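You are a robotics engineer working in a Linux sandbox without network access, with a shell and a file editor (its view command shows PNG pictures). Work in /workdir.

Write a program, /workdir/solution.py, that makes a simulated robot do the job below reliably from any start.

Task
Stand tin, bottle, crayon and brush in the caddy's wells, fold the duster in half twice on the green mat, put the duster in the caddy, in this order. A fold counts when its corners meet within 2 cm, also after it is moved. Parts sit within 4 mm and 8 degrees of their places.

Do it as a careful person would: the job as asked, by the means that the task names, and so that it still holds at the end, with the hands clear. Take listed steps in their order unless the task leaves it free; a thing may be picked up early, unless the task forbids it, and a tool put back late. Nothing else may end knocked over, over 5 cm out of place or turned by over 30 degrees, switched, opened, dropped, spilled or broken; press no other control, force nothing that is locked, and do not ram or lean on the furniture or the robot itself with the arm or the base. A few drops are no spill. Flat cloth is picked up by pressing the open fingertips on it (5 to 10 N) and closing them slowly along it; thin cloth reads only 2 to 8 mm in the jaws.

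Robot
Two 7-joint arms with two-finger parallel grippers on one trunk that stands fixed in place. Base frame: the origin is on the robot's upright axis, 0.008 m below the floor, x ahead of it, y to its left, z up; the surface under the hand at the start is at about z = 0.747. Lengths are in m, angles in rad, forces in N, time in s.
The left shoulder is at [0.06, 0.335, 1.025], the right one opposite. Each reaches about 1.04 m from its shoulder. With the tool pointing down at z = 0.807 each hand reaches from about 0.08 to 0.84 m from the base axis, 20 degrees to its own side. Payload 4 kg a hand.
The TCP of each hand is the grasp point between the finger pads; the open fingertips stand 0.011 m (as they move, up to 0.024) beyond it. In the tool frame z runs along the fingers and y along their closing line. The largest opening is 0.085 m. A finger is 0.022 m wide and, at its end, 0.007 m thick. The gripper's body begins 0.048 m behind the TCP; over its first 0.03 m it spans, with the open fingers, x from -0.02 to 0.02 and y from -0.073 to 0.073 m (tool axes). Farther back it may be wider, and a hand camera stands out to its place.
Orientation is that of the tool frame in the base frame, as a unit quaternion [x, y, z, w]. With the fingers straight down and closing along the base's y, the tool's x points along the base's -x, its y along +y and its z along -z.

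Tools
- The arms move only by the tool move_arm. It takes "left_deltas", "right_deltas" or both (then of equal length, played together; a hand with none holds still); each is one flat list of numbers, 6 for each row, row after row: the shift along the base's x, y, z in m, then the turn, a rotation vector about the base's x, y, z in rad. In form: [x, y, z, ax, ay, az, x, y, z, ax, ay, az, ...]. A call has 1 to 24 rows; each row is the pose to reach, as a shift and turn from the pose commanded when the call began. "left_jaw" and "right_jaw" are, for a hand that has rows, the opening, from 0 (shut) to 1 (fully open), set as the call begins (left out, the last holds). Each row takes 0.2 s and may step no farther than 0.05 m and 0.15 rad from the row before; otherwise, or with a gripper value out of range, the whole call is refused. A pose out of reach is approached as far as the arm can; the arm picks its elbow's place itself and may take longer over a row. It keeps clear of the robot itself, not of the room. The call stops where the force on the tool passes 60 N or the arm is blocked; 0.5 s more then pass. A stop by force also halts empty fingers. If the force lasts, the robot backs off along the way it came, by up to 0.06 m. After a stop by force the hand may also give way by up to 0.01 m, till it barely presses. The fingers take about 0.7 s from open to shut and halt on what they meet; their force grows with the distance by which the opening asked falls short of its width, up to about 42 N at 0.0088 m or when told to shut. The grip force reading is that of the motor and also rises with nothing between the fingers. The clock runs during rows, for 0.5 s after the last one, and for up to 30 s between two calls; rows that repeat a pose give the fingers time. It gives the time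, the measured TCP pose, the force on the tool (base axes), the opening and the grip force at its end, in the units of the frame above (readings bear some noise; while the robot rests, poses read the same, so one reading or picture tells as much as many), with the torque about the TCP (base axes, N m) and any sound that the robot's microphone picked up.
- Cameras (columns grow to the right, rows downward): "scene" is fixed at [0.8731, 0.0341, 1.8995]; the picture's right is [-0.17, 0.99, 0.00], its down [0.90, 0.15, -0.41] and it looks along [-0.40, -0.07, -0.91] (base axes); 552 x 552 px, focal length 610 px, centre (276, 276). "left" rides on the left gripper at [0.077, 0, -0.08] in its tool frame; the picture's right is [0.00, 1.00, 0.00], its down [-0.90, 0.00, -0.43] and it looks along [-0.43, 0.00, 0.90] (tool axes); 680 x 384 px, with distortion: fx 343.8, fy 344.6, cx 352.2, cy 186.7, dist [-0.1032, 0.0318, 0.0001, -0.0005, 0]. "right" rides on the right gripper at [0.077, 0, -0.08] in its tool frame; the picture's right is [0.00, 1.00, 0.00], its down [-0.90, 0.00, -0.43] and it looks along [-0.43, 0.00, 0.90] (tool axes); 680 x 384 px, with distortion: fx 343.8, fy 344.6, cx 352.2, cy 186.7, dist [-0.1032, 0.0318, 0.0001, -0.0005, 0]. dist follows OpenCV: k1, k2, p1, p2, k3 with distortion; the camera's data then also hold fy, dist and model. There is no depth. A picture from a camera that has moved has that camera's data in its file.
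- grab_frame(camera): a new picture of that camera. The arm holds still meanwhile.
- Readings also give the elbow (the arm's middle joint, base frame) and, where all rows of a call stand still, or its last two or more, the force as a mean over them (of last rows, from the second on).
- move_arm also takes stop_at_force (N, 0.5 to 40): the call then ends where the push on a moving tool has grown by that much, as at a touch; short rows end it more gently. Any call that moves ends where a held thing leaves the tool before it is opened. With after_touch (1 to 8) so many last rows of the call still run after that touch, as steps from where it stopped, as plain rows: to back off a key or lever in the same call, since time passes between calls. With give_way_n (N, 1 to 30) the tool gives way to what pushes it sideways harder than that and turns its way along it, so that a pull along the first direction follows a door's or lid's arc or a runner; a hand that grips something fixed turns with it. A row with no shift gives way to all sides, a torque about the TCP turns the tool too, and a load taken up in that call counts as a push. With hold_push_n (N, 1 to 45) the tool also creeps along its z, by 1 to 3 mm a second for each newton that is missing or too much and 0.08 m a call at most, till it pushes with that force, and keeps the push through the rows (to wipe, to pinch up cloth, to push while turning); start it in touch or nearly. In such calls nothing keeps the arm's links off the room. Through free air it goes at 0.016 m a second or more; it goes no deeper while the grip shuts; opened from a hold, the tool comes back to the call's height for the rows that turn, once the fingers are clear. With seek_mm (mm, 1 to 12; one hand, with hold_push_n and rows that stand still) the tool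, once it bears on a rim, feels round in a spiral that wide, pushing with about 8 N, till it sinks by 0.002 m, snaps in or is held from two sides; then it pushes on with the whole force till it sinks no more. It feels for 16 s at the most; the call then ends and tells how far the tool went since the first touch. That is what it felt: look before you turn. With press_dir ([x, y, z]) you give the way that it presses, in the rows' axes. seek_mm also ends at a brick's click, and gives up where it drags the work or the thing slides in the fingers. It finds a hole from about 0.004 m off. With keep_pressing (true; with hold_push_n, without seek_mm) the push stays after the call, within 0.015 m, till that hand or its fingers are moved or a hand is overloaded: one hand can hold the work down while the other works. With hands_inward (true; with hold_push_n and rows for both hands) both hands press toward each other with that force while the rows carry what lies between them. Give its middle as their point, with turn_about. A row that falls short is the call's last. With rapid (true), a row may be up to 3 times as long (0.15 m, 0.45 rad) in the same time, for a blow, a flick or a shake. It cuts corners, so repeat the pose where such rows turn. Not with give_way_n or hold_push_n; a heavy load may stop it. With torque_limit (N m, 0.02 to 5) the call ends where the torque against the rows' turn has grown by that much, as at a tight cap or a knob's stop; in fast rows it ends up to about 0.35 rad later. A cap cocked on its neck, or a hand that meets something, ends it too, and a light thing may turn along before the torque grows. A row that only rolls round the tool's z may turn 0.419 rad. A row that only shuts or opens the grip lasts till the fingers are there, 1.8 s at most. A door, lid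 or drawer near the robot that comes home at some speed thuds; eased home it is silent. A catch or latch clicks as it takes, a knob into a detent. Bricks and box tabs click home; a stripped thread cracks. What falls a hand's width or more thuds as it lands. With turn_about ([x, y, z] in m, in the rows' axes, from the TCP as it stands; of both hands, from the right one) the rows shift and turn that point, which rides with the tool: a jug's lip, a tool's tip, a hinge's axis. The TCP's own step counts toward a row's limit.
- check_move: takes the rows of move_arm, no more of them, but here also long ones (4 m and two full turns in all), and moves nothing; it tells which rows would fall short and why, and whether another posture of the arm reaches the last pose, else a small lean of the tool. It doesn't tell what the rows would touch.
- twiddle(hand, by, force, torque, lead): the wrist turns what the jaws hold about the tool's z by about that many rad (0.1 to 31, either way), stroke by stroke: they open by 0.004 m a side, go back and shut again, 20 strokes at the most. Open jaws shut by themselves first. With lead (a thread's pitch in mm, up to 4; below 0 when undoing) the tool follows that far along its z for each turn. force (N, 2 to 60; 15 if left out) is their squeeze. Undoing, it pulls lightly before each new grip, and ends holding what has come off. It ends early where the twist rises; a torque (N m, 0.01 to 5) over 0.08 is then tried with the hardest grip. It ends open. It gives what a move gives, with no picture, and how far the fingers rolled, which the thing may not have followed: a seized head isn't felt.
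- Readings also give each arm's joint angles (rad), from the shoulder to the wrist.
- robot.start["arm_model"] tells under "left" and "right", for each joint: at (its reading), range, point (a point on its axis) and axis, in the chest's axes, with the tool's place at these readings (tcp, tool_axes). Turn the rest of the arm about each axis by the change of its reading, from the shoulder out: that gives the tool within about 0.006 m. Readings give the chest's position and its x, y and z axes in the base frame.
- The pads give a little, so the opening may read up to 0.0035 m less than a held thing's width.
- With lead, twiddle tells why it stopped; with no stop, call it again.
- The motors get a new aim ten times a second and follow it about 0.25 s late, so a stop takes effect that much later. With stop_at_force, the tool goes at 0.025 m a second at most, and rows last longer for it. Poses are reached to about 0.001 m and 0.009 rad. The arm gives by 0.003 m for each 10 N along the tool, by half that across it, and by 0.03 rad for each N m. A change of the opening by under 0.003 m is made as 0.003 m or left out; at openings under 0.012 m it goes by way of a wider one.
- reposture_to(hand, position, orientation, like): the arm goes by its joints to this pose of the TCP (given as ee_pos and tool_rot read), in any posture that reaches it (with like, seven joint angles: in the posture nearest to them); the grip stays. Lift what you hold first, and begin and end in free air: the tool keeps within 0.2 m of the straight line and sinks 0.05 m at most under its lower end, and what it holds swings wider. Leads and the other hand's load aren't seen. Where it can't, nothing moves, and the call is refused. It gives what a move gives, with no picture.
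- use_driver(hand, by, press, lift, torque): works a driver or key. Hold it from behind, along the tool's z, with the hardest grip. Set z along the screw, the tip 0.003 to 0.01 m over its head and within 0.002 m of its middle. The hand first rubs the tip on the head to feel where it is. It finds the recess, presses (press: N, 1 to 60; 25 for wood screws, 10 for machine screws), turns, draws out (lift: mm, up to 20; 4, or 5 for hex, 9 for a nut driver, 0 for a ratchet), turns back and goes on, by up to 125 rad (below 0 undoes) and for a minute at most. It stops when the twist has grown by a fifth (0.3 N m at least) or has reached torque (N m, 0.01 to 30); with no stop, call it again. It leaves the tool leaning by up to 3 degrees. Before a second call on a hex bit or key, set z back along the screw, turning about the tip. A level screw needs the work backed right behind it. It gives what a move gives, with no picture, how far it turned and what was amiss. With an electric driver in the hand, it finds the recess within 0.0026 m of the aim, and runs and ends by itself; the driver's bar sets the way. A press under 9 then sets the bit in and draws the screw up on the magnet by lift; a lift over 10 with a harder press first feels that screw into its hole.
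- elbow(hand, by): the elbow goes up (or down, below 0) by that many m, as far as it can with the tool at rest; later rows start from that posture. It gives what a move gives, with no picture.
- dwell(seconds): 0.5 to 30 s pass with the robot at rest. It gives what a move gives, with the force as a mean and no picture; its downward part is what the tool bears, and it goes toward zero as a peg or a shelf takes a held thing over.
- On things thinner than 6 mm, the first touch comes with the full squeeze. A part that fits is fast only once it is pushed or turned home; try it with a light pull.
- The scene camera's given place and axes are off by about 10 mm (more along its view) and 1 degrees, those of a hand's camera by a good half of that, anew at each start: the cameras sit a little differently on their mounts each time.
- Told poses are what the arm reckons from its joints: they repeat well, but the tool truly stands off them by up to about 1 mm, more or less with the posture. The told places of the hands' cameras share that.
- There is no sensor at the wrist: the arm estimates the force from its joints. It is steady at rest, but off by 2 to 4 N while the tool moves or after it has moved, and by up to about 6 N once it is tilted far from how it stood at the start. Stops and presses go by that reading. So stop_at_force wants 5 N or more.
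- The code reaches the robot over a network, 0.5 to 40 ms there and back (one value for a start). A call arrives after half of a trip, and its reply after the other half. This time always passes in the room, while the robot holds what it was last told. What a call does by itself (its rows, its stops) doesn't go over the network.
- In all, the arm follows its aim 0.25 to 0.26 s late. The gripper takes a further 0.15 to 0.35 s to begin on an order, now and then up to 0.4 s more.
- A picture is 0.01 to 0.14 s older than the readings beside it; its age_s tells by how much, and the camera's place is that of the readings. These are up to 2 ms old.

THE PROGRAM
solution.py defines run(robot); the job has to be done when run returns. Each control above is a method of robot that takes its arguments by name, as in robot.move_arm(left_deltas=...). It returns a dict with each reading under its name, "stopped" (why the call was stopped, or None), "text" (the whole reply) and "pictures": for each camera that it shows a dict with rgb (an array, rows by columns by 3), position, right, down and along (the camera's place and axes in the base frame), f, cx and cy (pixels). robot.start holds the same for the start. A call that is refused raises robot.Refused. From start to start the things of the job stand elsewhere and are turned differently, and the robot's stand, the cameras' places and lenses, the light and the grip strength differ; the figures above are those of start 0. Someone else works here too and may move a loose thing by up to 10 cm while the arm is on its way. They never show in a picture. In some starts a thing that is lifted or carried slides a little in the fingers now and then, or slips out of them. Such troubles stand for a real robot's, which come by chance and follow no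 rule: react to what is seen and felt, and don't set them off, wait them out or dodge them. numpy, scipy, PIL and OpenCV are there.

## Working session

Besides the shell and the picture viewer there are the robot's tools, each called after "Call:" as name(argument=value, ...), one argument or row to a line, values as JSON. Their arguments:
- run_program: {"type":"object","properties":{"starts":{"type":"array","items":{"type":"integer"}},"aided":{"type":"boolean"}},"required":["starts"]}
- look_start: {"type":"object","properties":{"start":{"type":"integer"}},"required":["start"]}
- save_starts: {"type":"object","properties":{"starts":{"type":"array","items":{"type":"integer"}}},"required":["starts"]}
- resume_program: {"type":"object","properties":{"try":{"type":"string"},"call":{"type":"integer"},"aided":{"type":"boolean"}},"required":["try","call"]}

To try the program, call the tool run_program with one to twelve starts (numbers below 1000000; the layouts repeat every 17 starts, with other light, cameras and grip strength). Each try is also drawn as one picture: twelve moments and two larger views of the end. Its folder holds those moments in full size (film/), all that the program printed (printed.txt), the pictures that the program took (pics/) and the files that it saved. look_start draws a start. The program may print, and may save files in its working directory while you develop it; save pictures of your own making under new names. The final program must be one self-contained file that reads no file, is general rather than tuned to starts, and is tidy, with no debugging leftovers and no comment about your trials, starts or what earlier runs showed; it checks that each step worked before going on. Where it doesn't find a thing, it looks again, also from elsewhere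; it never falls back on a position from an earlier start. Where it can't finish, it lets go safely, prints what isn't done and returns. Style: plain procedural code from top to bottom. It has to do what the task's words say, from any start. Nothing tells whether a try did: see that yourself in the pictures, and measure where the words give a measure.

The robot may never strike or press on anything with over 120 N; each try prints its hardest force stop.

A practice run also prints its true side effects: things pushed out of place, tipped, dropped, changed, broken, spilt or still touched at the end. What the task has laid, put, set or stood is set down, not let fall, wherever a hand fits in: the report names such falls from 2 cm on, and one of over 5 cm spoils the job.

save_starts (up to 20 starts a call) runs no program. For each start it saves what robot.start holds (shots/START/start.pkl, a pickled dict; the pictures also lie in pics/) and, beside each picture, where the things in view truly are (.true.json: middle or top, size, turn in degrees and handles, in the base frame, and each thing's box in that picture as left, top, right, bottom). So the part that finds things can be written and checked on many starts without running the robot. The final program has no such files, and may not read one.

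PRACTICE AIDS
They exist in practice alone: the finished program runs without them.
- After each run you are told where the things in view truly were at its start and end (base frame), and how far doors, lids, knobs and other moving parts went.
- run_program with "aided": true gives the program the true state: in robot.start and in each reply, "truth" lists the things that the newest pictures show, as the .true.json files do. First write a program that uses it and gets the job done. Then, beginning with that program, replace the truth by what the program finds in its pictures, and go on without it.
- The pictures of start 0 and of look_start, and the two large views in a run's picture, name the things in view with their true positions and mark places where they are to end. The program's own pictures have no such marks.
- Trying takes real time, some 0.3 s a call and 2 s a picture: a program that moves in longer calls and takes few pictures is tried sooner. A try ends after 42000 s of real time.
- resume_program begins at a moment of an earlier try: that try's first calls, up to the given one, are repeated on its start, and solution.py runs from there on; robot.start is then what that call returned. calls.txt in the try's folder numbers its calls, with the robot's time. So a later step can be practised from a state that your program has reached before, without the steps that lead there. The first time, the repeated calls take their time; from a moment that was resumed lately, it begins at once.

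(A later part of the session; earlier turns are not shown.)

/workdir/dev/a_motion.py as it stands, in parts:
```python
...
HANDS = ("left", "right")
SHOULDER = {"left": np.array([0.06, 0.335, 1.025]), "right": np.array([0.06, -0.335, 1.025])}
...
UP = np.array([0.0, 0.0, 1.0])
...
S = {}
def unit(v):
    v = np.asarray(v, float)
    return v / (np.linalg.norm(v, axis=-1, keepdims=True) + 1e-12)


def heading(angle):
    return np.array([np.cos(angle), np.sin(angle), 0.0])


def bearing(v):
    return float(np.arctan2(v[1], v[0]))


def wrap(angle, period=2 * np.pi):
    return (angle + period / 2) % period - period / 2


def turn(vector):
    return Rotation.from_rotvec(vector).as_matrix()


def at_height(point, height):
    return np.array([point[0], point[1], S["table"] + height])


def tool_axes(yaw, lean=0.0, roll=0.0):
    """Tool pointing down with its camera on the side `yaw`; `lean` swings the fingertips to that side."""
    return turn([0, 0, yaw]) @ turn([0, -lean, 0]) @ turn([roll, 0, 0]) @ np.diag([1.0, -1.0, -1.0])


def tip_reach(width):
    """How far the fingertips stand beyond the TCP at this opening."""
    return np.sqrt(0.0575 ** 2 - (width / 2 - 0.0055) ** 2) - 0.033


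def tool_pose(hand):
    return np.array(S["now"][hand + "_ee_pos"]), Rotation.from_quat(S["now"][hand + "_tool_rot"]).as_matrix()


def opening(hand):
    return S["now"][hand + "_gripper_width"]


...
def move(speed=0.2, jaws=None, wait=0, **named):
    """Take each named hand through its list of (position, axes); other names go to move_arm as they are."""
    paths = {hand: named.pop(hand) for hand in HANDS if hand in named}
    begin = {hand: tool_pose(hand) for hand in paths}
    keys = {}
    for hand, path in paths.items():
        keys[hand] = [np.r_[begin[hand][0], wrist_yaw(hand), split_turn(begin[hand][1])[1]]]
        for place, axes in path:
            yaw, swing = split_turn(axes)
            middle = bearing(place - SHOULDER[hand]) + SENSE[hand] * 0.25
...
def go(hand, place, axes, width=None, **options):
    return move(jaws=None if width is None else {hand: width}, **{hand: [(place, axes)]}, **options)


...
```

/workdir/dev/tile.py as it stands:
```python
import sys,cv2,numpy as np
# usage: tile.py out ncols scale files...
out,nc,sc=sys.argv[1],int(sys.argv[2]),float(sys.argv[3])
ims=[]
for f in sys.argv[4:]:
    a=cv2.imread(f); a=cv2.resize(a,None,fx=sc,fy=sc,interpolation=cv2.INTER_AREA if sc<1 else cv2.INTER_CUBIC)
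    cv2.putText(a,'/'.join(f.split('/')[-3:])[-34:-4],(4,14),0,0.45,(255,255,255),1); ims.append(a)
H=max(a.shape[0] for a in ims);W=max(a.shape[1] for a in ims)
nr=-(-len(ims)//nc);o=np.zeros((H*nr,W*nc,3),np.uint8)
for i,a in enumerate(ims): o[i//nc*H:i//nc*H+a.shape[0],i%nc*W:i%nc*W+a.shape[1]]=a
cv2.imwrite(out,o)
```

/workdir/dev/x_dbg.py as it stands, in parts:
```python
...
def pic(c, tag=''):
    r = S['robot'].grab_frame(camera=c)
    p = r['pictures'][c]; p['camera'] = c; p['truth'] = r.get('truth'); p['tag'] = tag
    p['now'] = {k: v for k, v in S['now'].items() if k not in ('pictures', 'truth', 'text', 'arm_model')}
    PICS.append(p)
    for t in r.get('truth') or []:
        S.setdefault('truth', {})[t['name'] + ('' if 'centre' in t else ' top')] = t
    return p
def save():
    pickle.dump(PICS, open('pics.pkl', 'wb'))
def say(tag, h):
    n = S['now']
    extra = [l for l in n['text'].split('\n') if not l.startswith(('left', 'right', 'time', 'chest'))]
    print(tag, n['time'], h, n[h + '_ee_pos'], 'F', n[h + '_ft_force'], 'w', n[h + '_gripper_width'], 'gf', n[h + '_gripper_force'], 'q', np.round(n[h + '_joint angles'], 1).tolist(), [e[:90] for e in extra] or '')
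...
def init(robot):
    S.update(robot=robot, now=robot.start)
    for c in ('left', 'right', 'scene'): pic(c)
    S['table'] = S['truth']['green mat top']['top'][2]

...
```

View /workdir/dev/t.png

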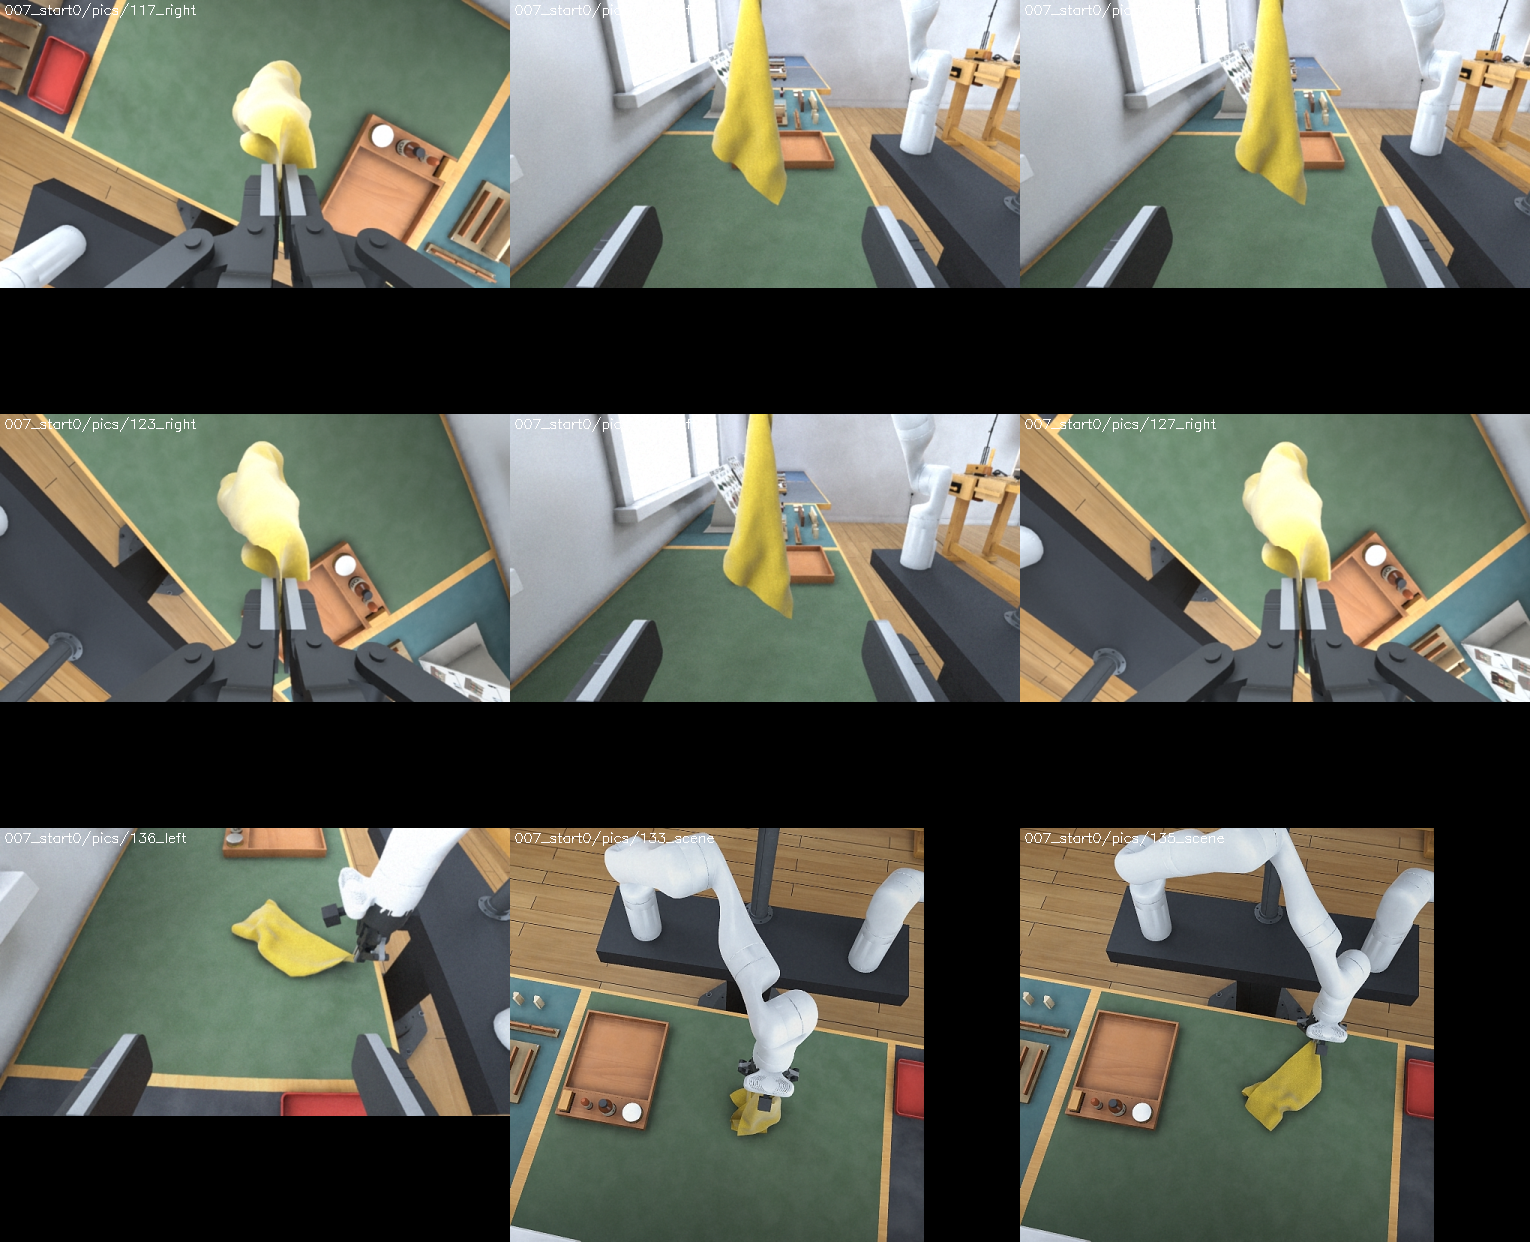

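```bash
cd /workdir; cat >> dev/a_motion.py <<'E'


def in_reach(hand, place, axes):
    """Whether the arm gets there with its elbow bent and its wrist off the stop."""
    to_wrist = place - 0.3095 * axes[:, 2] - SHOULDER[hand]
    length = np.linalg.norm(to_wrist)
    if length > 0.715:
        return False
    slope = np.arcsin(to_wrist[2] / length) - np.arccos(np.clip((length ** 2 + 0.3143 ** 2 - 0.4208 ** 2) / (0.6286 * length), -1, 1))
    forearm = np.cos(slope) * heading(bearing(to_wrist)) + np.sin(slope) * UP
    return forearm @ axes[:, 2] > np.cos(1.8)


def outward(hand, place, lean):
    """The swing that leans the fingertips away from this hand's shoulder."""
    return turn(lean * np.cross(heading(bearing(place - SHOULDER[hand])), UP))


def reaching(hand, place, axes):
    """These axes, leaned outward as little as lets the arm reach the place."""
    for lean in np.arange(0, 0.9, 0.05):
        leaned = outward(hand, place, lean) @ axes
        if in_reach(hand, place, leaned):
            break
    return leaned


def viewpoint(hand, target, distance, yaw=None, lean=0.0):
    """A tool pose from which the hand's camera sees the target clear of the fingers."""
    yaw = bearing(target - SHOULDER[hand]) if yaw is None else yaw
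    for more in np.arange(lean, 0.9, 0.05):
        axes = outward(hand, target, more) @ tool_axes(yaw)
        place = target - axes @ (np.array([0.077, 0, -0.08]) + distance * unit([-0.33, 0, 0.944]))
        place[2] = max(place[2], S["table"] + 0.135)
        if in_reach(hand, place, axes):
            break
    return place, axes
E
cat > dev/e3.py <<'E'


def run(robot):
    init(robot)
    T = dict(S['truth']); h = 'right'
    def chk(h, pose):
        e = np.linalg.norm(tool_pose(h)[0] - pose[0]); a = np.linalg.norm(Rotation.from_matrix(pose[1] @ tool_pose(h)[1].T).as_rotvec())
        if e > 0.004 or a > 0.02: say('SHORT %.3f %.2f' % (e, a), h)
    P = {'left': (np.array([0.55, 0.2, 1.12]), tool_axes(0, 0.35)), 'right': (np.array([0.55, -0.22, 1.12]), tool_axes(0, 0.35))}
    move(left=[P['left']], right=[P['right']]); chk('left', P['left']); chk('right', P['right'])
    pic('left', 'survey'); pic('right', 'survey')
    T = dict(S['truth'])
    c = np.array(T['caddy']['centre']); cy = np.radians(T['caddy']['yaw'])
    tg = at_height(c + turn([0, 0, cy]) @ [0, 0.07, 0], 0.026)
    go('left', np.array([0.42, 0.36, 1.0]), tool_axes(0))
    b = bearing(tg - SHOULDER[h])
    for d, y, l in [(0.3, 0, 0.45), (0.24, -1.5, 0), (0.22, 0, 0), (0.24, 1.5, 0.0), (0.27, 2.6, 0)]:
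        p = viewpoint(h, tg, d, b + y, l); go(h, *p, wait=1); chk(h, p); pic(h, 'cal')
    for n in ['wax tin', 'oil bottle', 'filler crayon', 'buffing brush']:
        q = np.array(T[n]['centre'])
        p = viewpoint(h, q, 0.2); go(h, *p, wait=1); chk(h, p); pic(h, n)
    go('right', np.array([0.28, -0.58, 1.05]), tool_axes(-0.8)); h = 'left'
    b = bearing(tg - SHOULDER[h])
    for d, y, l in [(0.3, -1.3, 0), (0.3, 0, 0.3), (0.3, 1.3, 0)]:
        p = viewpoint(h, at_height(c, 0.026), d, b + y, l); go(h, *p, wait=1); chk(h, p); pic(h, 'cal')
    save()
E
cat dev/a_motion.py dev/x_dbg.py dev/e3.py > solution.py
```

```text
(no output)
```

Call:
run_program(
  starts=[0,4,7,11,12,14],
  aided=true,
)

```text
start 0: the program ran to its end; ended at 46 s after 33 calls; force stops 0; side effects: none; picture: runs/008_start0/film.png
truly, at the start (base frame, m): caddy middle [0.52, -0.303, 0.76], turned -90.0 degrees; wax tin middle [0.63, -0.096, 0.762], turned 56.0 degrees; oil bottle middle [0.489, 0.094, 0.787], turned 161.0 degrees; filler crayon middle [0.357, -0.073, 0.78], turned -85.0 degrees; buffing brush middle [0.454, -0.053, 0.764], turned -118.0 degrees; duster middle [0.513, 0.213, 0.764], its own corners [[0.633, 0.247, 0.749], [0.535, 0.224, 0.748], [0.391, 0.116, 0.748], [0.512, 0.274, 0.748]], 25% lying open; green mat top [0.649, -0.023, 0.747], turned 89.0 degrees; caddy top [0.487, -0.303, 0.752], turned 90.0 degrees; short divider middle [0.572, -0.536, 0.763], turned -91.0 degrees
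truly, at the end (base frame, m): caddy middle [0.52, -0.303, 0.76], turned -90.0 degrees; wax tin middle [0.63, -0.096, 0.762], turned 56.0 degrees; oil bottle middle [0.489, 0.094, 0.787], turned 161.0 degrees; filler crayon middle [0.357, -0.073, 0.78], turned -85.0 degrees; buffing brush middle [0.454, -0.053, 0.764], turned -118.0 degrees; duster middle [0.513, 0.213, 0.764], its own corners [[0.633, 0.247, 0.749], [0.535, 0.224, 0.748], [0.391, 0.116, 0.748], [0.512, 0.274, 0.748]], 25% lying open; green mat top [0.649, -0.023, 0.747], turned 89.0 degrees; caddy top [0.487, -0.303, 0.752], turned 90.0 degrees; drawer pull middle [0.371, -0.562, 0.768], turned -91.0 degrees; drawer pull middle [0.37, -0.622, 0.768], turned -91.0 degrees; long divider middle [0.445, -0.588, 0.763], turned -91.0 degrees; short divider middle [0.572, -0.536, 0.763], turned -91.0 degrees; drawer end middle [0.343, -0.831, 0.776], turned -91.0 degrees; short divider middle [0.571, -0.578, 0.763], turned -91.0 degrees; drawer face middle [0.407, -0.833, 0.772], turned -91.0 degrees; drawer side middle [0.57, -0.621, 0.776], turned -91.0 degrees

start 4: the program ran to its end; ended at 47 s after 33 calls; force stops 0; side effects: none; picture: runs/008_start4/film.png
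truly, at the start (base frame, m): caddy middle [0.743, -0.21, 0.756], turned 94.0 degrees; wax tin middle [0.628, -0.019, 0.758], turned -160.0 degrees; oil bottle middle [0.593, 0.092, 0.783], turned 9.0 degrees; filler crayon middle [0.527, -0.165, 0.776], turned 31.0 degrees; buffing brush middle [0.426, 0.028, 0.76], turned 114.0 degrees; duster middle [0.47, 0.297, 0.762], its own corners [[0.595, 0.311, 0.747], [0.495, 0.295, 0.744], [0.363, 0.205, 0.744], [0.486, 0.342, 0.744]], 25% lying open; green mat top [0.686, 0.054, 0.743], turned 102.0 degrees; caddy top [0.776, -0.208, 0.748], turned -86.0 degrees; scrap tray middle [0.374, 0.489, 0.754], turned -78.0 degrees
truly, at the end (base frame, m): caddy middle [0.743, -0.21, 0.756], turned 94.0 degrees; wax tin middle [0.628, -0.019, 0.758], turned -160.0 degrees; filler crayon middle [0.527, -0.165, 0.776], turned 31.0 degrees; buffing brush middle [0.426, 0.028, 0.76], turned 114.0 degrees; duster middle [0.47, 0.297, 0.762], its own corners [[0.595, 0.311, 0.747], [0.495, 0.295, 0.744], [0.363, 0.205, 0.744], [0.486, 0.342, 0.744]], 25% lying open; caddy top [0.776, -0.208, 0.748], turned -86.0 degrees; short divider middle [0.728, -0.463, 0.759], turned -78.0 degrees; drawer pull middle [0.538, -0.534, 0.764], turned -78.0 degrees; drawer pull middle [0.551, -0.593, 0.764], turned -78.0 degrees; short divider middle [0.737, -0.505, 0.759], turned -78.0 degrees; drawer side middle [0.745, -0.547, 0.771], turned -78.0 degrees; long divider middle [0.617, -0.543, 0.759], turned -78.0 degrees

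start 7: the program ran to its end; ended at 47 s after 33 calls; force stops 0; side effects: none; picture: runs/008_start7/film.png
truly, at the start (base frame, m): caddy middle [0.574, -0.454, 0.746], turned -110.0 degrees; wax tin middle [0.596, -0.234, 0.748], turned -120.0 degrees; oil bottle middle [0.516, -0.048, 0.773], turned 117.0 degrees; filler crayon middle [0.448, -0.14, 0.766], turned -85.0 degrees; buffing brush middle [0.693, -0.225, 0.75], turned -62.0 degrees; duster middle [0.603, 0.074, 0.752], its own corners [[0.723, 0.096, 0.734], [0.628, 0.071, 0.734], [0.505, -0.026, 0.734], [0.583, 0.154, 0.734]], 25% lying open; green mat top [0.654, -0.172, 0.733], turned 77.0 degrees; caddy top [0.543, -0.442, 0.738], turned 70.0 degrees; short divider middle [0.478, -0.66, 0.749], turned -103.0 degrees; scrap tray middle [0.551, 0.353, 0.744], turned -103.0 degrees; short divider middle [0.469, -0.701, 0.749], turned -103.0 degrees
truly, at the end (base frame, m): caddy middle [0.574, -0.454, 0.746], turned -110.0 degrees; wax tin middle [0.596, -0.234, 0.748], turned -120.0 degrees; oil bottle middle [0.516, -0.048, 0.773], turned 117.0 degrees; filler crayon middle [0.448, -0.14, 0.766], turned -85.0 degrees; buffing brush middle [0.693, -0.225, 0.75], turned -62.0 degrees; duster middle [0.603, 0.074, 0.752], its own corners [[0.723, 0.096, 0.734], [0.628, 0.071, 0.734], [0.505, -0.026, 0.734], [0.583, 0.154, 0.734]], 25% lying open; green mat top [0.654, -0.172, 0.733], turned 77.0 degrees; caddy top [0.543, -0.442, 0.738], turned 70.0 degrees; drawer pull middle [0.276, -0.646, 0.754], turned -103.0 degrees; drawer pull middle [0.263, -0.705, 0.754], turned -103.0 degrees; long divider middle [0.344, -0.687, 0.749], turned -103.0 degrees; short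 divider middle [0.478, -0.66, 0.749], turned -103.0 degrees; short divider middle [0.469, -0.701, 0.749], turned -103.0 degrees; drawer side middle [0.459, -0.743, 0.761], turned -103.0 degrees; drawer side middle [0.449, -0.787, 0.761], turned -103.0 degrees; drawer end middle [0.196, -0.905, 0.761], turned -103.0 degrees

start 11: the program ran to its end; ended at 45 s after 33 calls; force stops 0; side effects: none; picture: runs/008_start11/film.png
truly, at the start (base frame, m): caddy middle [0.739, -0.237, 0.756], turned -71.0 degrees; wax tin middle [0.421, 0.064, 0.758], turned 0.0 degrees; oil bottle middle [0.43, -0.052, 0.783], turned 67.0 degrees; filler crayon middle [0.477, -0.168, 0.776], turned 15.0 degrees; buffing brush middle [0.591, -0.015, 0.76], turned 123.0 degrees; duster middle [0.468, 0.251, 0.762], its own corners [[0.587, 0.304, 0.746], [0.49, 0.256, 0.744], [0.387, 0.123, 0.744], [0.452, 0.325, 0.744]], 28% lying open; green mat top [0.702, 0.046, 0.743], turned 99.0 degrees; caddy top [0.708, -0.247, 0.748], turned 109.0 degrees; drawer pull middle [0.528, -0.534, 0.764], turned -81.0 degrees; short divider middle [0.72, -0.473, 0.759], turned -81.0 degrees; long divider middle [0.606, -0.547, 0.759], turned -81.0 degrees
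truly, at the end (base frame, m): caddy middle [0.739, -0.237, 0.756], turned -71.0 degrees; wax tin middle [0.421, 0.064, 0.758], turned 0.0 degrees; oil bottle middle [0.43, -0.052, 0.783], turned 67.0 degrees; filler crayon middle [0.477, -0.168, 0.776], turned 15.0 degrees; buffing brush middle [0.591, -0.015, 0.76], turned 123.0 degrees; duster middle [0.468, 0.251, 0.762], its own corners [[0.587, 0.304, 0.746], [0.49, 0.256, 0.744], [0.387, 0.123, 0.744], [0.452, 0.325, 0.744]], 28% lying open; green mat top [0.702, 0.046, 0.743], turned 99.0 degrees; caddy top [0.708, -0.247, 0.748], turned 109.0 degrees; short divider middle [0.72, -0.473, 0.759], turned -81.0 degrees; drawer pull middle [0.528, -0.534, 0.764], turned -81.0 degrees; drawer pull middle [0.537, -0.594, 0.764], turned -81.0 degrees; short divider middle [0.727, -0.514, 0.759], turned -81.0 degrees; drawer side middle [0.734, -0.557, 0.771], turned -81.0 degrees; long divider middle [0.606, -0.547, 0.759], turned -81.0 degrees; drawer end middle [0.551, -0.804, 0.771], turned -81.0 degrees

start 12: the program ran to its end; ended at 49 s after 33 calls; force stops 0; side effects: none; picture: runs/008_start12/film.png
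truly, at the start (base frame, m): caddy middle [0.495, -0.105, 0.756], turned -176.0 degrees; wax tin middle [0.352, 0.119, 0.758], turned 85.0 degrees; oil bottle middle [0.624, 0.196, 0.783], turned 50.0 degrees; filler crayon middle [0.407, 0.155, 0.776], turned 40.0 degrees; buffing brush middle [0.576, 0.114, 0.76], turned -164.0 degrees; duster middle [0.473, 0.398, 0.765], its own corners [[0.573, 0.458, 0.744], [0.492, 0.406, 0.744], [0.38, 0.27, 0.744], [0.473, 0.454, 0.744]], 27% lying open; green mat top [0.607, 0.163, 0.743], turned 98.0 degrees; caddy top [0.493, -0.072, 0.748], turned 4.0 degrees; scrap tray middle [0.323, 0.616, 0.754], turned -82.0 degrees
truly, at the end (base frame, m): caddy middle [0.495, -0.105, 0.756], turned -176.0 degrees; wax tin middle [0.352, 0.119, 0.758], turned 85.0 degrees; oil bottle middle [0.624, 0.196, 0.783], turned 50.0 degrees; filler crayon middle [0.407, 0.155, 0.776], turned 40.0 degrees; buffing brush middle [0.576, 0.114, 0.76], turned -164.0 degrees; duster middle [0.473, 0.398, 0.765], its own corners [[0.573, 0.458, 0.744], [0.492, 0.406, 0.744], [0.38, 0.27, 0.744], [0.473, 0.454, 0.744]], 27% lying open; green mat top [0.607, 0.163, 0.743], turned 98.0 degrees; caddy top [0.493, -0.072, 0.748], turned 4.0 degrees; drawer end middle [0.444, -0.686, 0.771], turned -82.0 degrees; drawer pull middle [0.434, -0.475, 0.764], turned -82.0 degrees; short divider middle [0.619, -0.356, 0.759], turned -82.0 degrees; drawer pull middle [0.425, -0.415, 0.764], turned -82.0 degrees; drawer face middle [0.508, -0.676, 0.768], turned -82.0 degrees; short divider middle [0.625, -0.398, 0.759], turned -82.0 degrees; long divider middle [0.503, -0.429, 0.759], turned -82.0 degrees; drawer side middle [0.631, -0.44, 0.771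], turned -82.0 degrees

start 14: the program ran to its end; ended at 46 s after 33 calls; force stops 0; side effects: none; picture: runs/008_start14/film.png
truly, at the start (base frame, m): caddy middle [0.692, -0.29, 0.748], turned -11.0 degrees; wax tin middle [0.488, -0.149, 0.75], turned -149.0 degrees; oil bottle middle [0.649, -0.07, 0.775], turned -156.0 degrees; filler crayon middle [0.474, 0.109, 0.769], turned 91.0 degrees; buffing brush middle [0.451, 0.057, 0.752], turned -105.0 degrees; duster middle [0.573, 0.192, 0.755], its own corners [[0.699, 0.209, 0.737], [0.6, 0.187, 0.736], [0.451, 0.108, 0.736], [0.581, 0.237, 0.773]], 19% lying open; green mat top [0.655, 0.008, 0.735], turned 87.0 degrees; caddy top [0.686, -0.322, 0.74], turned 169.0 degrees; scrap tray middle [0.468, 0.509, 0.746], turned -93.0 degrees; short divider middle [0.561, -0.503, 0.751], turned -93.0 degrees; drawer pull middle [0.359, -0.522, 0.756], turned -93.0 degrees; short divider middle [0.558, -0.545, 0.751], turned -93.0 degrees; long divider middle [0.433, -0.551, 0.751], turned -93.0 degrees
truly, at the end (base frame, m): caddy middle [0.692, -0.29, 0.748], turned -11.0 degrees; wax tin middle [0.488, -0.149, 0.75], turned -149.0 degrees; oil bottle middle [0.649, -0.07, 0.775], turned -156.0 degrees; filler crayon middle [0.474, 0.109, 0.769], turned 91.0 degrees; buffing brush middle [0.451, 0.057, 0.752], turned -105.0 degrees; duster middle [0.573, 0.192, 0.755], its own corners [[0.699, 0.209, 0.737], [0.6, 0.187, 0.736], [0.451, 0.108, 0.736], [0.581, 0.237, 0.773]], 19% lying open; green mat top [0.655, 0.008, 0.735], turned 87.0 degrees; caddy top [0.686, -0.322, 0.74], turned 169.0 degrees; drawer pull middle [0.356, -0.581, 0.756], turned -93.0 degrees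; drawer pull middle [0.359, -0.522, 0.756], turned -93.0 degrees; long divider middle [0.433, -0.551, 0.751], turned -93.0 degrees; drawer end middle [0.323, -0.79, 0.763], turned -93.0 degrees; short divider middle [0.561, -0.503, 0.751], turned -93.0 degrees; drawer face middle [0.387, -0.794, 0.76], turned -93.0 degrees; short divider middle [0.558, -0.545, 0.751], turned -93.0 degrees; drawer side middle [0.556, -0.588, 0.763], turned -93.0 degrees
```

```bash
cd /workdir; ls runs; python3 dev/tile.py dev/t.png 4 0.6 $(for r in $(ls -d runs/* | tail -6); do ls $r/pics/*.png | grep -v scene | sed -n 5,6p; done)
```

```text
002_start0
003_start0
004_start0
005_start0
006_start0
007_start0
008_start0
008_start11
008_start12
008_start14
008_start4
008_start7
```

View /workdir/dev/t.png

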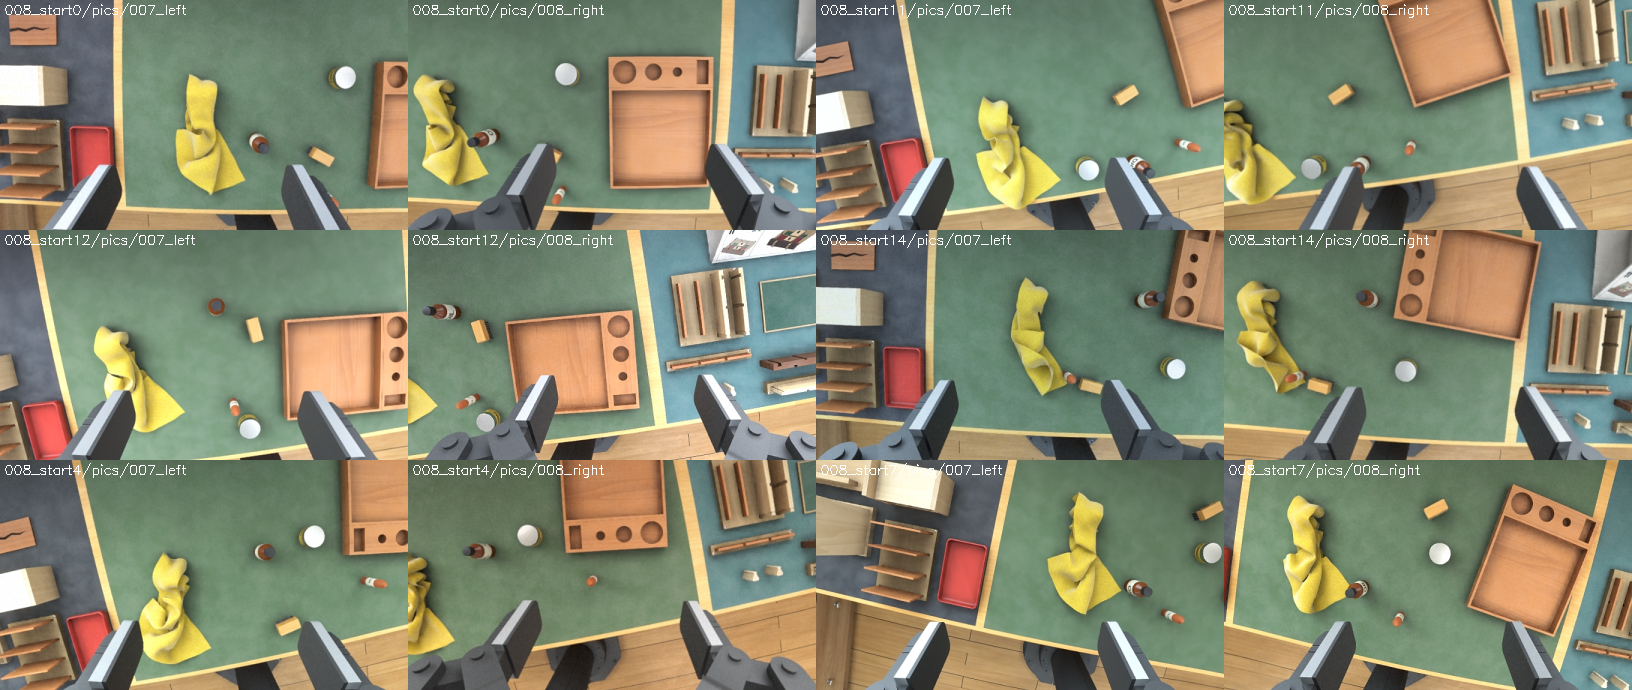

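```bash
cd /workdir; cat > dev/b_vision.py <<'E'


# ---------------------------------------------------------------- pictures

def look(camera):
    """A new picture, with the pose of the hand that took it."""
    view = dict(S["robot"].grab_frame(camera=camera)["pictures"][camera], camera=camera)
    view["hands"] = {hand: tool_pose(hand) + (opening(hand),) for hand in HANDS}
    return view


def camera_pose(view):
    """The camera's place and axes (as rows), corrected for how it sits on its mount."""
    mount = S["mount"][view["camera"]]
    axes = np.array([view["right"], view["down"], view["along"]])
    return view["position"] + mount[:3] @ axes, turn(mount[3:]).T @ axes


def lens(view):
    matrix = np.array([[view["f"], 0, view["cx"] - 0.5], [0, view.get("fy", view["f"]), view["cy"] - 0.5], [0, 0, 1]])
    return matrix, np.array(view.get("dist", np.zeros(5)), float)


def project(view, points):
    place, axes = camera_pose(view)
    matrix, (k1, k2, p1, p2, k3) = lens(view)
    local = (np.asarray(points) - place) @ axes.T
    depth = np.maximum(local[..., 2], 0.005)
    x, y = np.clip(local[..., 0] / depth, -3, 3), np.clip(local[..., 1] / depth, -3, 3)
    r = x * x + y * y
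    bulge = 1 + r * (k1 + r * (k2 + r * k3))
    return np.stack([matrix[0, 2] + matrix[0, 0] * (x * bulge + 2 * p1 * x * y + p2 * (r + 2 * x * x)),
                     matrix[1, 2] + matrix[1, 1] * (y * bulge + 2 * p2 * x * y + p1 * (r + 2 * y * y))], -1)


def sample(image, pixels):
    """The image's values at these pixels, zero outside it."""
    grid = np.asarray(pixels, np.float32)
    flat = grid.reshape(-1, 2)
    padded = np.pad(flat, ((0, -len(flat) % 1024), (0, 0))).reshape(-1, 1024, 2)
    values = cv2.remap(np.asarray(image, np.float32), padded, None, cv2.INTER_LINEAR)
    return values.reshape((-1,) + image.shape[2:])[:len(flat)].reshape(grid.shape[:-1] + image.shape[2:])


def finger_parts(width):
    """The gripper as convex pieces, in tool axes."""
    tip, inner = tip_reach(width), width / 2
    levels = [(0.011, inner, inner + 0.008, tip), (0.011, inner, inner + 0.016, tip - 0.016), (0.012, inner, inner + 0.018, tip - 0.036)]
    links = [(0.015, inner, inner + 0.034, tip - 0.036), (0.02, inner, inner + 0.036, tip - 0.045), (0.02, 0.0, 0.073, -0.07), (0.02, 0.0, 0.073, -0.08)]
    return [np.array([[sx * x, side * y, z] for x, y0, y1, z in part for sx in (-1, 1) for y in (y0, y1)])
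            for side in (-1, 1) for part in (levels, links)]


def unhidden(view):
    """1 where no gripper stands in the way in this picture."""
    if "unhidden" not in view:
        hidden = np.zeros(view["rgb"].shape[:2], np.uint8)
        for hand, (place, axes, width) in view["hands"].items():
            parts = finger_parts(width)
            if hand != view["camera"]:
                parts += [np.array([[x, y, z] for x in (-0.045, 0.095) for y in (-0.05, 0.05) for z in (-0.07, -0.36)])]
            for part in parts:
                points = place + part @ axes.T
                if hand == view["camera"] or ((points - view["position"]) @ view["along"]).min() > 0.02:
                    cv2.fillConvexPoly(hidden, cv2.convexHull(project(view, points).astype(np.int32)), 1)
        view["unhidden"] = 1.0 - cv2.dilate(hidden, np.ones((9, 9))).astype(np.float32)
    return view["unhidden"]


def colours(view):
    """Masks of the colours that the mat and the things of the job have."""
    if "colours" not in view:
        rgb = cv2.GaussianBlur(view["rgb"].astype(np.float32) / 255, (0, 0), 0.7)
        hue, sat, value = cv2.split(cv2.cvtColor(rgb, cv2.COLOR_RGB2HSV))
        hue = np.where(hue > 330, hue - 360, hue)
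        green = (hue > 80) & (hue < 168) & (sat > 0.1)
        level = np.median(value[green]) if green.sum() > 2000 else 0.5
        view["colours"] = {
            "green": green & (value > 0.3 * level),
            "yellow": (hue > 41) & (hue < 72) & ((sat > 0.45) | (sat > 0.15) & (value > 1.3 * level)),
            "tan": (hue > 29) & (hue < 46) & (sat > 0.3) & (value > 0.9 * level),
            "caddy": (hue > 10) & (hue < 33) & (sat > 0.25),
            "brown": (hue > 2) & (hue < 30) & (sat > 0.35) & (value < 1.15 * level),
            "orange": (hue > 5) & (hue < 28) & (sat > 0.35) & (value > 0.85 * level),
            "white": (sat < 0.22) & (value > 1.15 * level) & ~(green & (value < 1.5 * level)) | (sat < 0.1) & (value > 0.9 * level),
            "black": (value < 1.0 * level) & (sat < 0.4) & ((hue > 175) | (sat < 0.1)) | (value < 0.3 * level)}
    return view["colours"]


def level_grid(centre, half, step, height):
    """A square of points at this height over the mat; rows run along x, columns along y."""
    offsets = np.arange(-half, half, step)
    x, y = np.meshgrid(centre[0] + offsets, centre[1] + offsets, indexing="ij")
    return np.stack([x, y, np.full_like(x, S["table"] + height)], -1)


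def colour_map(views, colour, grid):
    """For each grid point, the share of the views that show it in this colour, and whether any shows it."""
    hits, seen = 0.0, 0.0
    for view in views:
        pixels = project(view, grid)
        hits = hits + sample(colours(view)[colour] * unhidden(view), pixels)
        seen = seen + sample(unhidden(view), pixels)
    return hits / np.maximum(seen, 0.5), seen > 0.5


def largest_patch(mask):
    labels, count = ndimage.label(mask)
    return labels == 1 + np.argmax(np.bincount(labels.ravel())[1:]) if count else np.zeros(mask.shape, bool)


def local(frame, points):
    """Base points in a level frame (x, y, yaw) that lies on the mat."""
    return (np.asarray(points) - at_height(frame, 0)) @ turn([0, 0, frame[2]])


def placed(frame, points):
    """Points of a level frame (x, y, yaw) in the base frame."""
    return at_height(frame, 0) + np.asarray(points, float) @ turn([0, 0, frame[2]]).T


def find_edges(image, pixels, normals, reach, falling=False):
    """The clearest colour step within `reach` pixels along each normal, and its size."""
    offsets = np.arange(-reach - 1.5, reach + 1.51, 0.5)
    across = normals[:, None] * offsets[:, None]
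    along = normals[:, None, ::-1] * [1, -1]
    profile = sum(sample(image, pixels[:, None] + across + k * along) for k in (-1, 0, 1)) / 3
    steps = profile[:, :-4] - profile[:, 4:]
    steps = steps if falling else np.linalg.norm(steps, axis=-1)
    offsets = offsets[2:-2]
    peaks = (steps[:, 1:-1] >= steps[:, :-2]) & (steps[:, 1:-1] >= steps[:, 2:])
    liking = np.sqrt(np.maximum(steps[:, 1:-1], 0)) * peaks * np.exp(-0.5 * (offsets[1:-1] / reach) ** 2)
    best, each = 1 + liking.argmax(1), np.arange(len(pixels))
    before, size, after = steps[each, best - 1], steps[each, best], steps[each, best + 1]
    fine = np.clip(0.25 * (after - before) / np.maximum(2 * size - before - after, 1e-3), -0.25, 0.25)
    return pixels + normals * (offsets[best] + fine)[:, None], size * (liking.max(1) > 0)


def picture_normals(view, points, tangents):
    """Where the points fall in the picture, and the direction to the right of their tangents there."""
    pixels = project(view, points)
    return pixels, unit(project(view, points + 0.0005 * tangents) - pixels)[:, ::-1] * [-1, 1]


# ---------------------------------------------------------------- mat, caddy and cameras

def outline(half_x, half_y, radius, z, spacing):
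    """Points and tangents anticlockwise round a rectangle whose corners are rounded with this radius."""
    points, tangents = [], []
    for quarter, (sx, sy) in enumerate([(1, 1), (-1, 1), (-1, -1), (1, -1)]):
        corner = np.array([sx * half_x, sy * half_y, z])
        count = int(np.ceil(radius * np.pi / 2 / spacing))
        for angle in (quarter + (np.arange(count) + 0.5) / max(count, 1)) * np.pi / 2:
            points.append(corner + radius * heading(angle))
            tangents.append(heading(angle + np.pi / 2))
        length = 2 * (half_y if quarter % 2 else half_x)
        count = int(length / spacing)
        for part in (np.arange(count) + 0.5) / max(count, 1):
            tangents.append(heading((quarter + 2) * np.pi / 2))
            points.append(corner + radius * heading((quarter + 1) * np.pi / 2) + part * length * tangents[-1])
    return np.array(points), np.array(tangents)


def caddy_edges():
    """The edges of the caddy's top face, each with the face on the left of its tangent."""
    points, tangents = outline(*CADDY_HALF, 0, CADDY_TOP, 0.008)
    holes = [(TRAY, outline(TRAY_HALF, TRAY_HALF, 0, CADDY_TOP, 0.008))]
    holes += [([thing["well"], WELL_ROW, 0], outline(*thing["rim"], CADDY_TOP, 0.003)) for thing in THINGS.values()]
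    return (np.vstack([points] + [rim[0] + centre for centre, rim in holes]),
            np.vstack([tangents] + [-rim[1] for _, rim in holes]))


def fit_caddy(views, frame, reaches, cameras=()):
    """Fit the caddy's frame to its edges, along with the named cameras' mounts and the mat's height.

    Gives the frame and the share of the edges in view that lie where they should."""
    points, tangents = caddy_edges()
    values = np.concatenate([frame, [S["table"]]] + [S["mount"][camera] for camera in cameras]) if cameras else np.array(frame)

    def misfit(values, found, spread):
        if cameras:
            S["table"] = values[3]
            S["mount"].update(zip(cameras, values[4:].reshape(-1, 6)))
        errors = [((project(view, placed(values, points[good])) - pixels) * normals).sum(1) for view, good, pixels, normals in found]
        return np.concatenate(errors + [np.tile(S["mount"][camera] / np.repeat([0.005, 0.009], 3) * spread / 2, 12) for camera in cameras])

    for reach in reaches:
        found, in_view = [], 0
        for view in views:
            pixels, normals = picture_normals(view, placed(values, points), tangents @ turn([0, 0, values[2]]).T)
            seen = (sample(unhidden(view), pixels + (reach + 2) * normals) > 0.99) & (sample(unhidden(view), pixels - (reach + 2) * normals) > 0.99)
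            pixels, size = find_edges(view["rgb"][..., 0], pixels, normals, reach, falling=True)
            good = seen & (size > 7)
            found.append((view, good, pixels[good], normals[good]))
            in_view += seen.sum()
        count = sum(len(each[2]) for each in found)
        if count < 20:
            return values[:3], 0.0
        spread = max(0.4, reach / 6)
        values = least_squares(misfit, values, args=(found, spread), loss="cauchy", f_scale=spread, x_scale=0.005, max_nfev=12).x
        errors = misfit(values, found, spread)[:count]
    return values[:3], (np.abs(errors) < 1.2).sum() / in_view


def rough_caddy(views):
    """The caddy's frame from its patch of colour, but for a half turn."""
    grid = level_grid([0.6, 0.0], 0.8, 0.004, 0.02)
    share, seen = colour_map(views, "caddy", grid)
    patch = largest_patch(ndimage.binary_opening(share > 0.45, np.ones((11, 11))))
    if patch.sum() < 1200:
        return None
    centre, size, angle = cv2.minAreaRect(grid[patch][:, :2].astype(np.float32))
    return np.array([*centre, np.radians(angle) + (np.pi / 2 if size[0] > size[1] else 0)])


def find_caddy(views):
    """The caddy's frame from these views alone, or None."""
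    rough = rough_caddy(views)
    if rough is None:
        return None
    fits = [fit_caddy(views, rough + [0, 0, half_turn], (12, 6, 3)) for half_turn in (0, np.pi)]
    return max(fits, key=lambda fit: fit[1])[0]


def find_mat(views):
    """The mat's frame: x points away from the robot, y along its near edge."""
    grid = level_grid([0.6, 0.0], 0.9, 0.004, 0.0)
    share, seen = colour_map(views, "green", grid)
    patch = largest_patch(ndimage.binary_opening(share > 0.4, np.ones((4, 4))))
    if patch.sum() < 10000:
        return None
    points = grid[patch]
    yaw = wrap(np.radians(cv2.minAreaRect(points[:, :2].astype(np.float32))[2]), np.pi / 2)
    spread = local([0, 0, yaw], points)
    middle = placed([0, 0, yaw], [np.percentile(spread[:, 0], 0.2) + MAT_HALF[0], np.percentile(spread[:, 1], 99.8) - MAT_HALF[1], 0])
    return np.array([middle[0], middle[1], yaw])
E
python3 - <<'E'
s=open('dev/a_motion.py').read()
s=s.replace('''
S = {}
''','''
MAT_HALF = np.array([0.338, 0.42])
CADDY_HALF = np.array([0.114, 0.147])
CADDY_TOP, WELL_FLOOR, TRAY_FLOOR = 0.026, 0.012, 0.005
TRAY, TRAY_HALF = np.array([0.0, -0.033, 0.0]), 0.108
WELL_ROW = 0.114

THINGS = {
    "tin": dict(well=-0.080, rim=(0, 0, 0.025)),
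    "bottle": dict(well=-0.0175, rim=(0, 0, 0.018)),
    "crayon": dict(well=0.0345, rim=(0, 0, 0.010)),
    "brush": dict(well=0.0905, rim=(0.013, 0.026, 0)),
}

S = {}
''')
open('dev/a_motion.py','w').write(s)
E
cat > dev/off.py <<'E'
import pickle,glob,time,sys,os
for f in sorted(glob.glob('/workdir/dev/[a-h]_*.py')): exec(compile(open(f).read(),f,'exec'))
np.set_printoptions(precision=4,suppress=True,linewidth=170)
NAMES={'tin':'wax tin','bottle':'oil bottle','crayon':'filler crayon','brush':'buffing brush'}
def load(run):
    P=pickle.load(open(f'/workdir/runs/{run}/pics.pkl','rb'));T={}
    for p in P:
        if 'hands' not in p:
            S['now']=p['now'];p['hands']={h:tool_pose(h)+(opening(h),) for h in HANDS}
        for t in p.get('truth') or []: T.setdefault(t['name']+('' if 'centre' in t else ' top'),t)
    S['mount']={c:np.zeros(6) for c in ('left','right','scene')};S['table']=0.74
    return P,T
def dots(a,px,c=(0,255,255),k=1):
    for u,v in np.reshape(px,(-1,2)): cv2.circle(a,(int(round((u+.5)*k-.5)),int(round((v+.5)*k-.5))),1,c,-1)
def tile(ims,nc,out='/workdir/dev/t.png',sc=1):
    H=max(a.shape[0] for a in ims);W=max(a.shape[1] for a in ims);nr=-(-len(ims)//nc);o=np.zeros((H*nr,W*nc,3),np.uint8)
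    for i,a in enumerate(ims): o[i//nc*H:i//nc*H+a.shape[0],i%nc*W:i%nc*W+a.shape[1]]=a
    if sc!=1:o=cv2.resize(o,None,fx=sc,fy=sc,interpolation=cv2.INTER_AREA)
    cv2.imwrite(out,o[:,:,::-1])
E
cat > dev/t1.py <<'E'
exec(open('/workdir/dev/off.py').read())
ims=[];CAL={}
for st in [0,4,7,11,12,14]:
    P,T=load(f'008_start{st}');t=time.time()
    sv=[p for p in P if p['tag']=='survey'];cal=[p for p in P if p['tag']=='cal']
    R=[p for p in cal if p['camera']=='right']
    f=find_caddy(sv[1:]+R[:1]);print(st,'rough',f)
    f,q=fit_caddy(R,f,(16,10,5),['right'])
    f,q=fit_caddy(cal,f,(16,8,4,2,2),['right','left'])
    print('  ',f[:2],np.degrees(f[2]).round(2),round(S['table'],4),round(q,2),T['caddy']['centre'],T['caddy']['yaw'],T['caddy']['foot_top_z'],S['mount']['right'],S['mount']['left'],round(time.time()-t,1))
    print('   per view',[(np.round((g[0]-f)*1000,1).tolist(),round(float(g[1]),2)) for g in [fit_caddy([v],f,(3,2)) for v in cal]])
    for p in P: p.pop('unhidden',None)
    m=find_mat(sv);print('   mat',m[:2],np.degrees(m[2])+90,T['green mat top'])
    CAL[st]=(dict(S['mount']),S['table'],f)
    if st in(0,11):
      for v in [cal[0],cal[2],cal[6]]:
        a=(v['rgb']*(0.6+0.4*unhidden(v))[...,None]+(1-unhidden(v))[...,None]*[60,0,0]).astype(np.uint8);dots(a,project(v,placed(f,caddy_edges()[0])));ims.append(a)
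pickle.dump(CAL,open('dev/cal.pkl','wb'))
tile(ims,3,sc=0.8)
E
python3 dev/t1.py
```

```text
0 rough [ 0.5285 -0.3122  4.7201]
   [ 0.5215 -0.3029] 270.91 0.7471 0.99 [0.52, -0.303, 0.76] -90.0 [0.747, 0.773] [-0.0069  0.0048  0.0014 -0.0012 -0.0049 -0.0064] [ 0.004  -0.0043  0.0105  0.0008  0.     -0.0041] 0.7
   per view [([-0.1, -0.3, -0.0], 0.99), ([0.1, 0.1, 0.3], 0.99), ([0.0, -0.0, -0.3], 0.99), ([-0.3, 0.3, -1.0], 0.98), ([0.1, 0.2, -0.5], 1.0), ([0.1, -0.1, 0.3], 1.0), ([-0.1, -0.0, -0.4], 1.0), ([0.1, -0.0, 0.2], 0.98)]
   mat [ 0.652  -0.0261] 89.04515838623048 {'name': 'green mat', 'top': [0.649, -0.023, 0.747], 'size': [0.84, 0.676], 'yaw': 89.0}
4 rough [ 0.7136 -0.1999  0.0645]
   [ 0.7165 -0.1978] 3.51 0.7383 0.15 [0.743, -0.21, 0.756] 94.0 [0.743, 0.769] [ 0.0049  0.0023  0.0223  0.0061 -0.0048  0.001 ] [-0.0025 -0.0042  0.0019 -0.0085  0.0142 -0.0024] 1.0
   per view [([0.0, -0.4, 1.0], 0.14), ([0.1, -0.1, -2.0], 0.23), ([-0.0, 0.1, 0.9], 0.18), ([0.1, -1.9, -0.2], 0.21), ([-0.0, 0.4, 0.5], 0.16), ([-0.2, 0.0, -2.2], 0.11), ([-0.2, 0.3, -4.6], 0.05), ([-0.1, 0.0, -0.7], 0.18)]
   mat [0.6811 0.039 ] 101.14288711547852 {'name': 'green mat', 'top': [0.686, 0.054, 0.743], 'size': [0.84, 0.676], 'yaw': 102.0}
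7 rough [ 0.5692 -0.4492  4.3626]
   [ 0.5739 -0.4535] 249.56 0.7328 0.96 [0.574, -0.454, 0.746] -110.0 [0.733, 0.759] [ 0.0044 -0.0047  0.0011 -0.001  -0.0085  0.0092] [ 0.0028 -0.0046  0.001   0.0029 -0.0143  0.0133] 0.7
   per view [([0.1, -0.1, 0.1], 0.98), ([0.0, -0.0, 0.3], 1.0), ([-0.1, 0.0, -0.3], 0.95), ([0.1, 0.0, -0.2], 0.92), ([-0.2, -0.0, -0.3], 0.96), ([0.0, -0.0, -0.4], 0.97), ([-0.1, 0.1, -0.3], 0.97), ([0.3, -0.1, 1.2], 0.91)]
   mat [ 0.6554 -0.1729] 77.41703796386719 {'name': 'green mat', 'top': [0.654, -0.172, 0.733], 'size': [0.84, 0.676], 'yaw': 77.0}
11 rough [ 0.7364 -0.2358  5.0333]
   [ 0.7398 -0.2358] 289.15 0.744 0.83 [0.739, -0.237, 0.756] -71.0 [0.743, 0.769] [-0.0053 -0.0065  0.0047 -0.0082  0.0105 -0.0081] [ 0.0001 -0.0021 -0.0018  0.0001 -0.0082 -0.0095] 1.0
   per view [([-0.1, -0.1, -1.0], 1.0), ([0.1, -0.1, 0.6], 1.0), ([-0.1, 0.7, -1.4], 0.99), ([0.3, -0.1, -0.4], 0.97), ([-0.2, 0.1, -1.3], 0.95), ([0.2, -0.2, -0.6], 0.64), ([-0.8, -0.3, -0.6], 0.72), ([-0.4, 0.6, -4.5], 0.71)]
   mat [0.7026 0.0471] 99.61972522735596 {'name': 'green mat', 'top': [0.702, 0.046, 0.743], 'size': [0.84, 0.676], 'yaw': 99.0}
12 rough [ 0.5013 -0.1091  3.2114]
   [ 0.4957 -0.1047] 184.13 0.7425 1.0 [0.495, -0.105, 0.756] -176.0 [0.743, 0.769] [-0.0038  0.0027 -0.0089 -0.002  -0.0069  0.0063] [-0.0025 -0.0025  0.0123 -0.0079 -0.014   0.0005] 0.7
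   per view [([0.0, -0.1, 0.1], 1.0), ([-0.1, 0.2, 0.2], 0.99), ([0.1, 0.0, 0.1], 0.99), ([-0.2, 0.3, -0.2], 1.0), ([0.1, 0.1, -0.3], 1.0), ([0.1, -0.3, -0.3], 1.0), ([-0.1, -0.1, 0.7], 1.0), ([-0.0, -0.1, -0.1], 1.0)]
   mat [0.5995 0.1728] 92.97373676300049 {'name': 'green mat', 'top': [0.607, 0.163, 0.743], 'size': [0.84, 0.676], 'yaw': 98.0}
14 rough [ 0.6894 -0.2945  6.0953]
   [ 0.6922 -0.2905] 349.28 0.7333 0.98 [0.692, -0.29, 0.748] -11.0 [0.735, 0.761] [-0.0041 -0.002   0.0038  0.002   0.0017  0.0012] [-0.0003  0.0014 -0.0024  0.0095 -0.0119  0.0025] 0.7
   per view [([0.5, -0.1, 0.3], 0.99), ([-0.1, -0.2, 0.2], 1.0), ([-0.3, -0.1, -0.4], 0.98), ([-0.1, 0.0, -0.1], 0.99), ([0.1, -0.2, -0.5], 0.99), ([-0.1, 0.4, 1.0], 0.98), ([0.0, 0.1, 0.6], 0.97), ([0.1, 0.1, -0.4], 0.98)]
   mat [0.6563 0.0042] 86.82017517089842 {'name': 'green mat', 'top': [0.655, 0.008, 0.735], 'size': [0.84, 0.676], 'yaw': 87.0}
```

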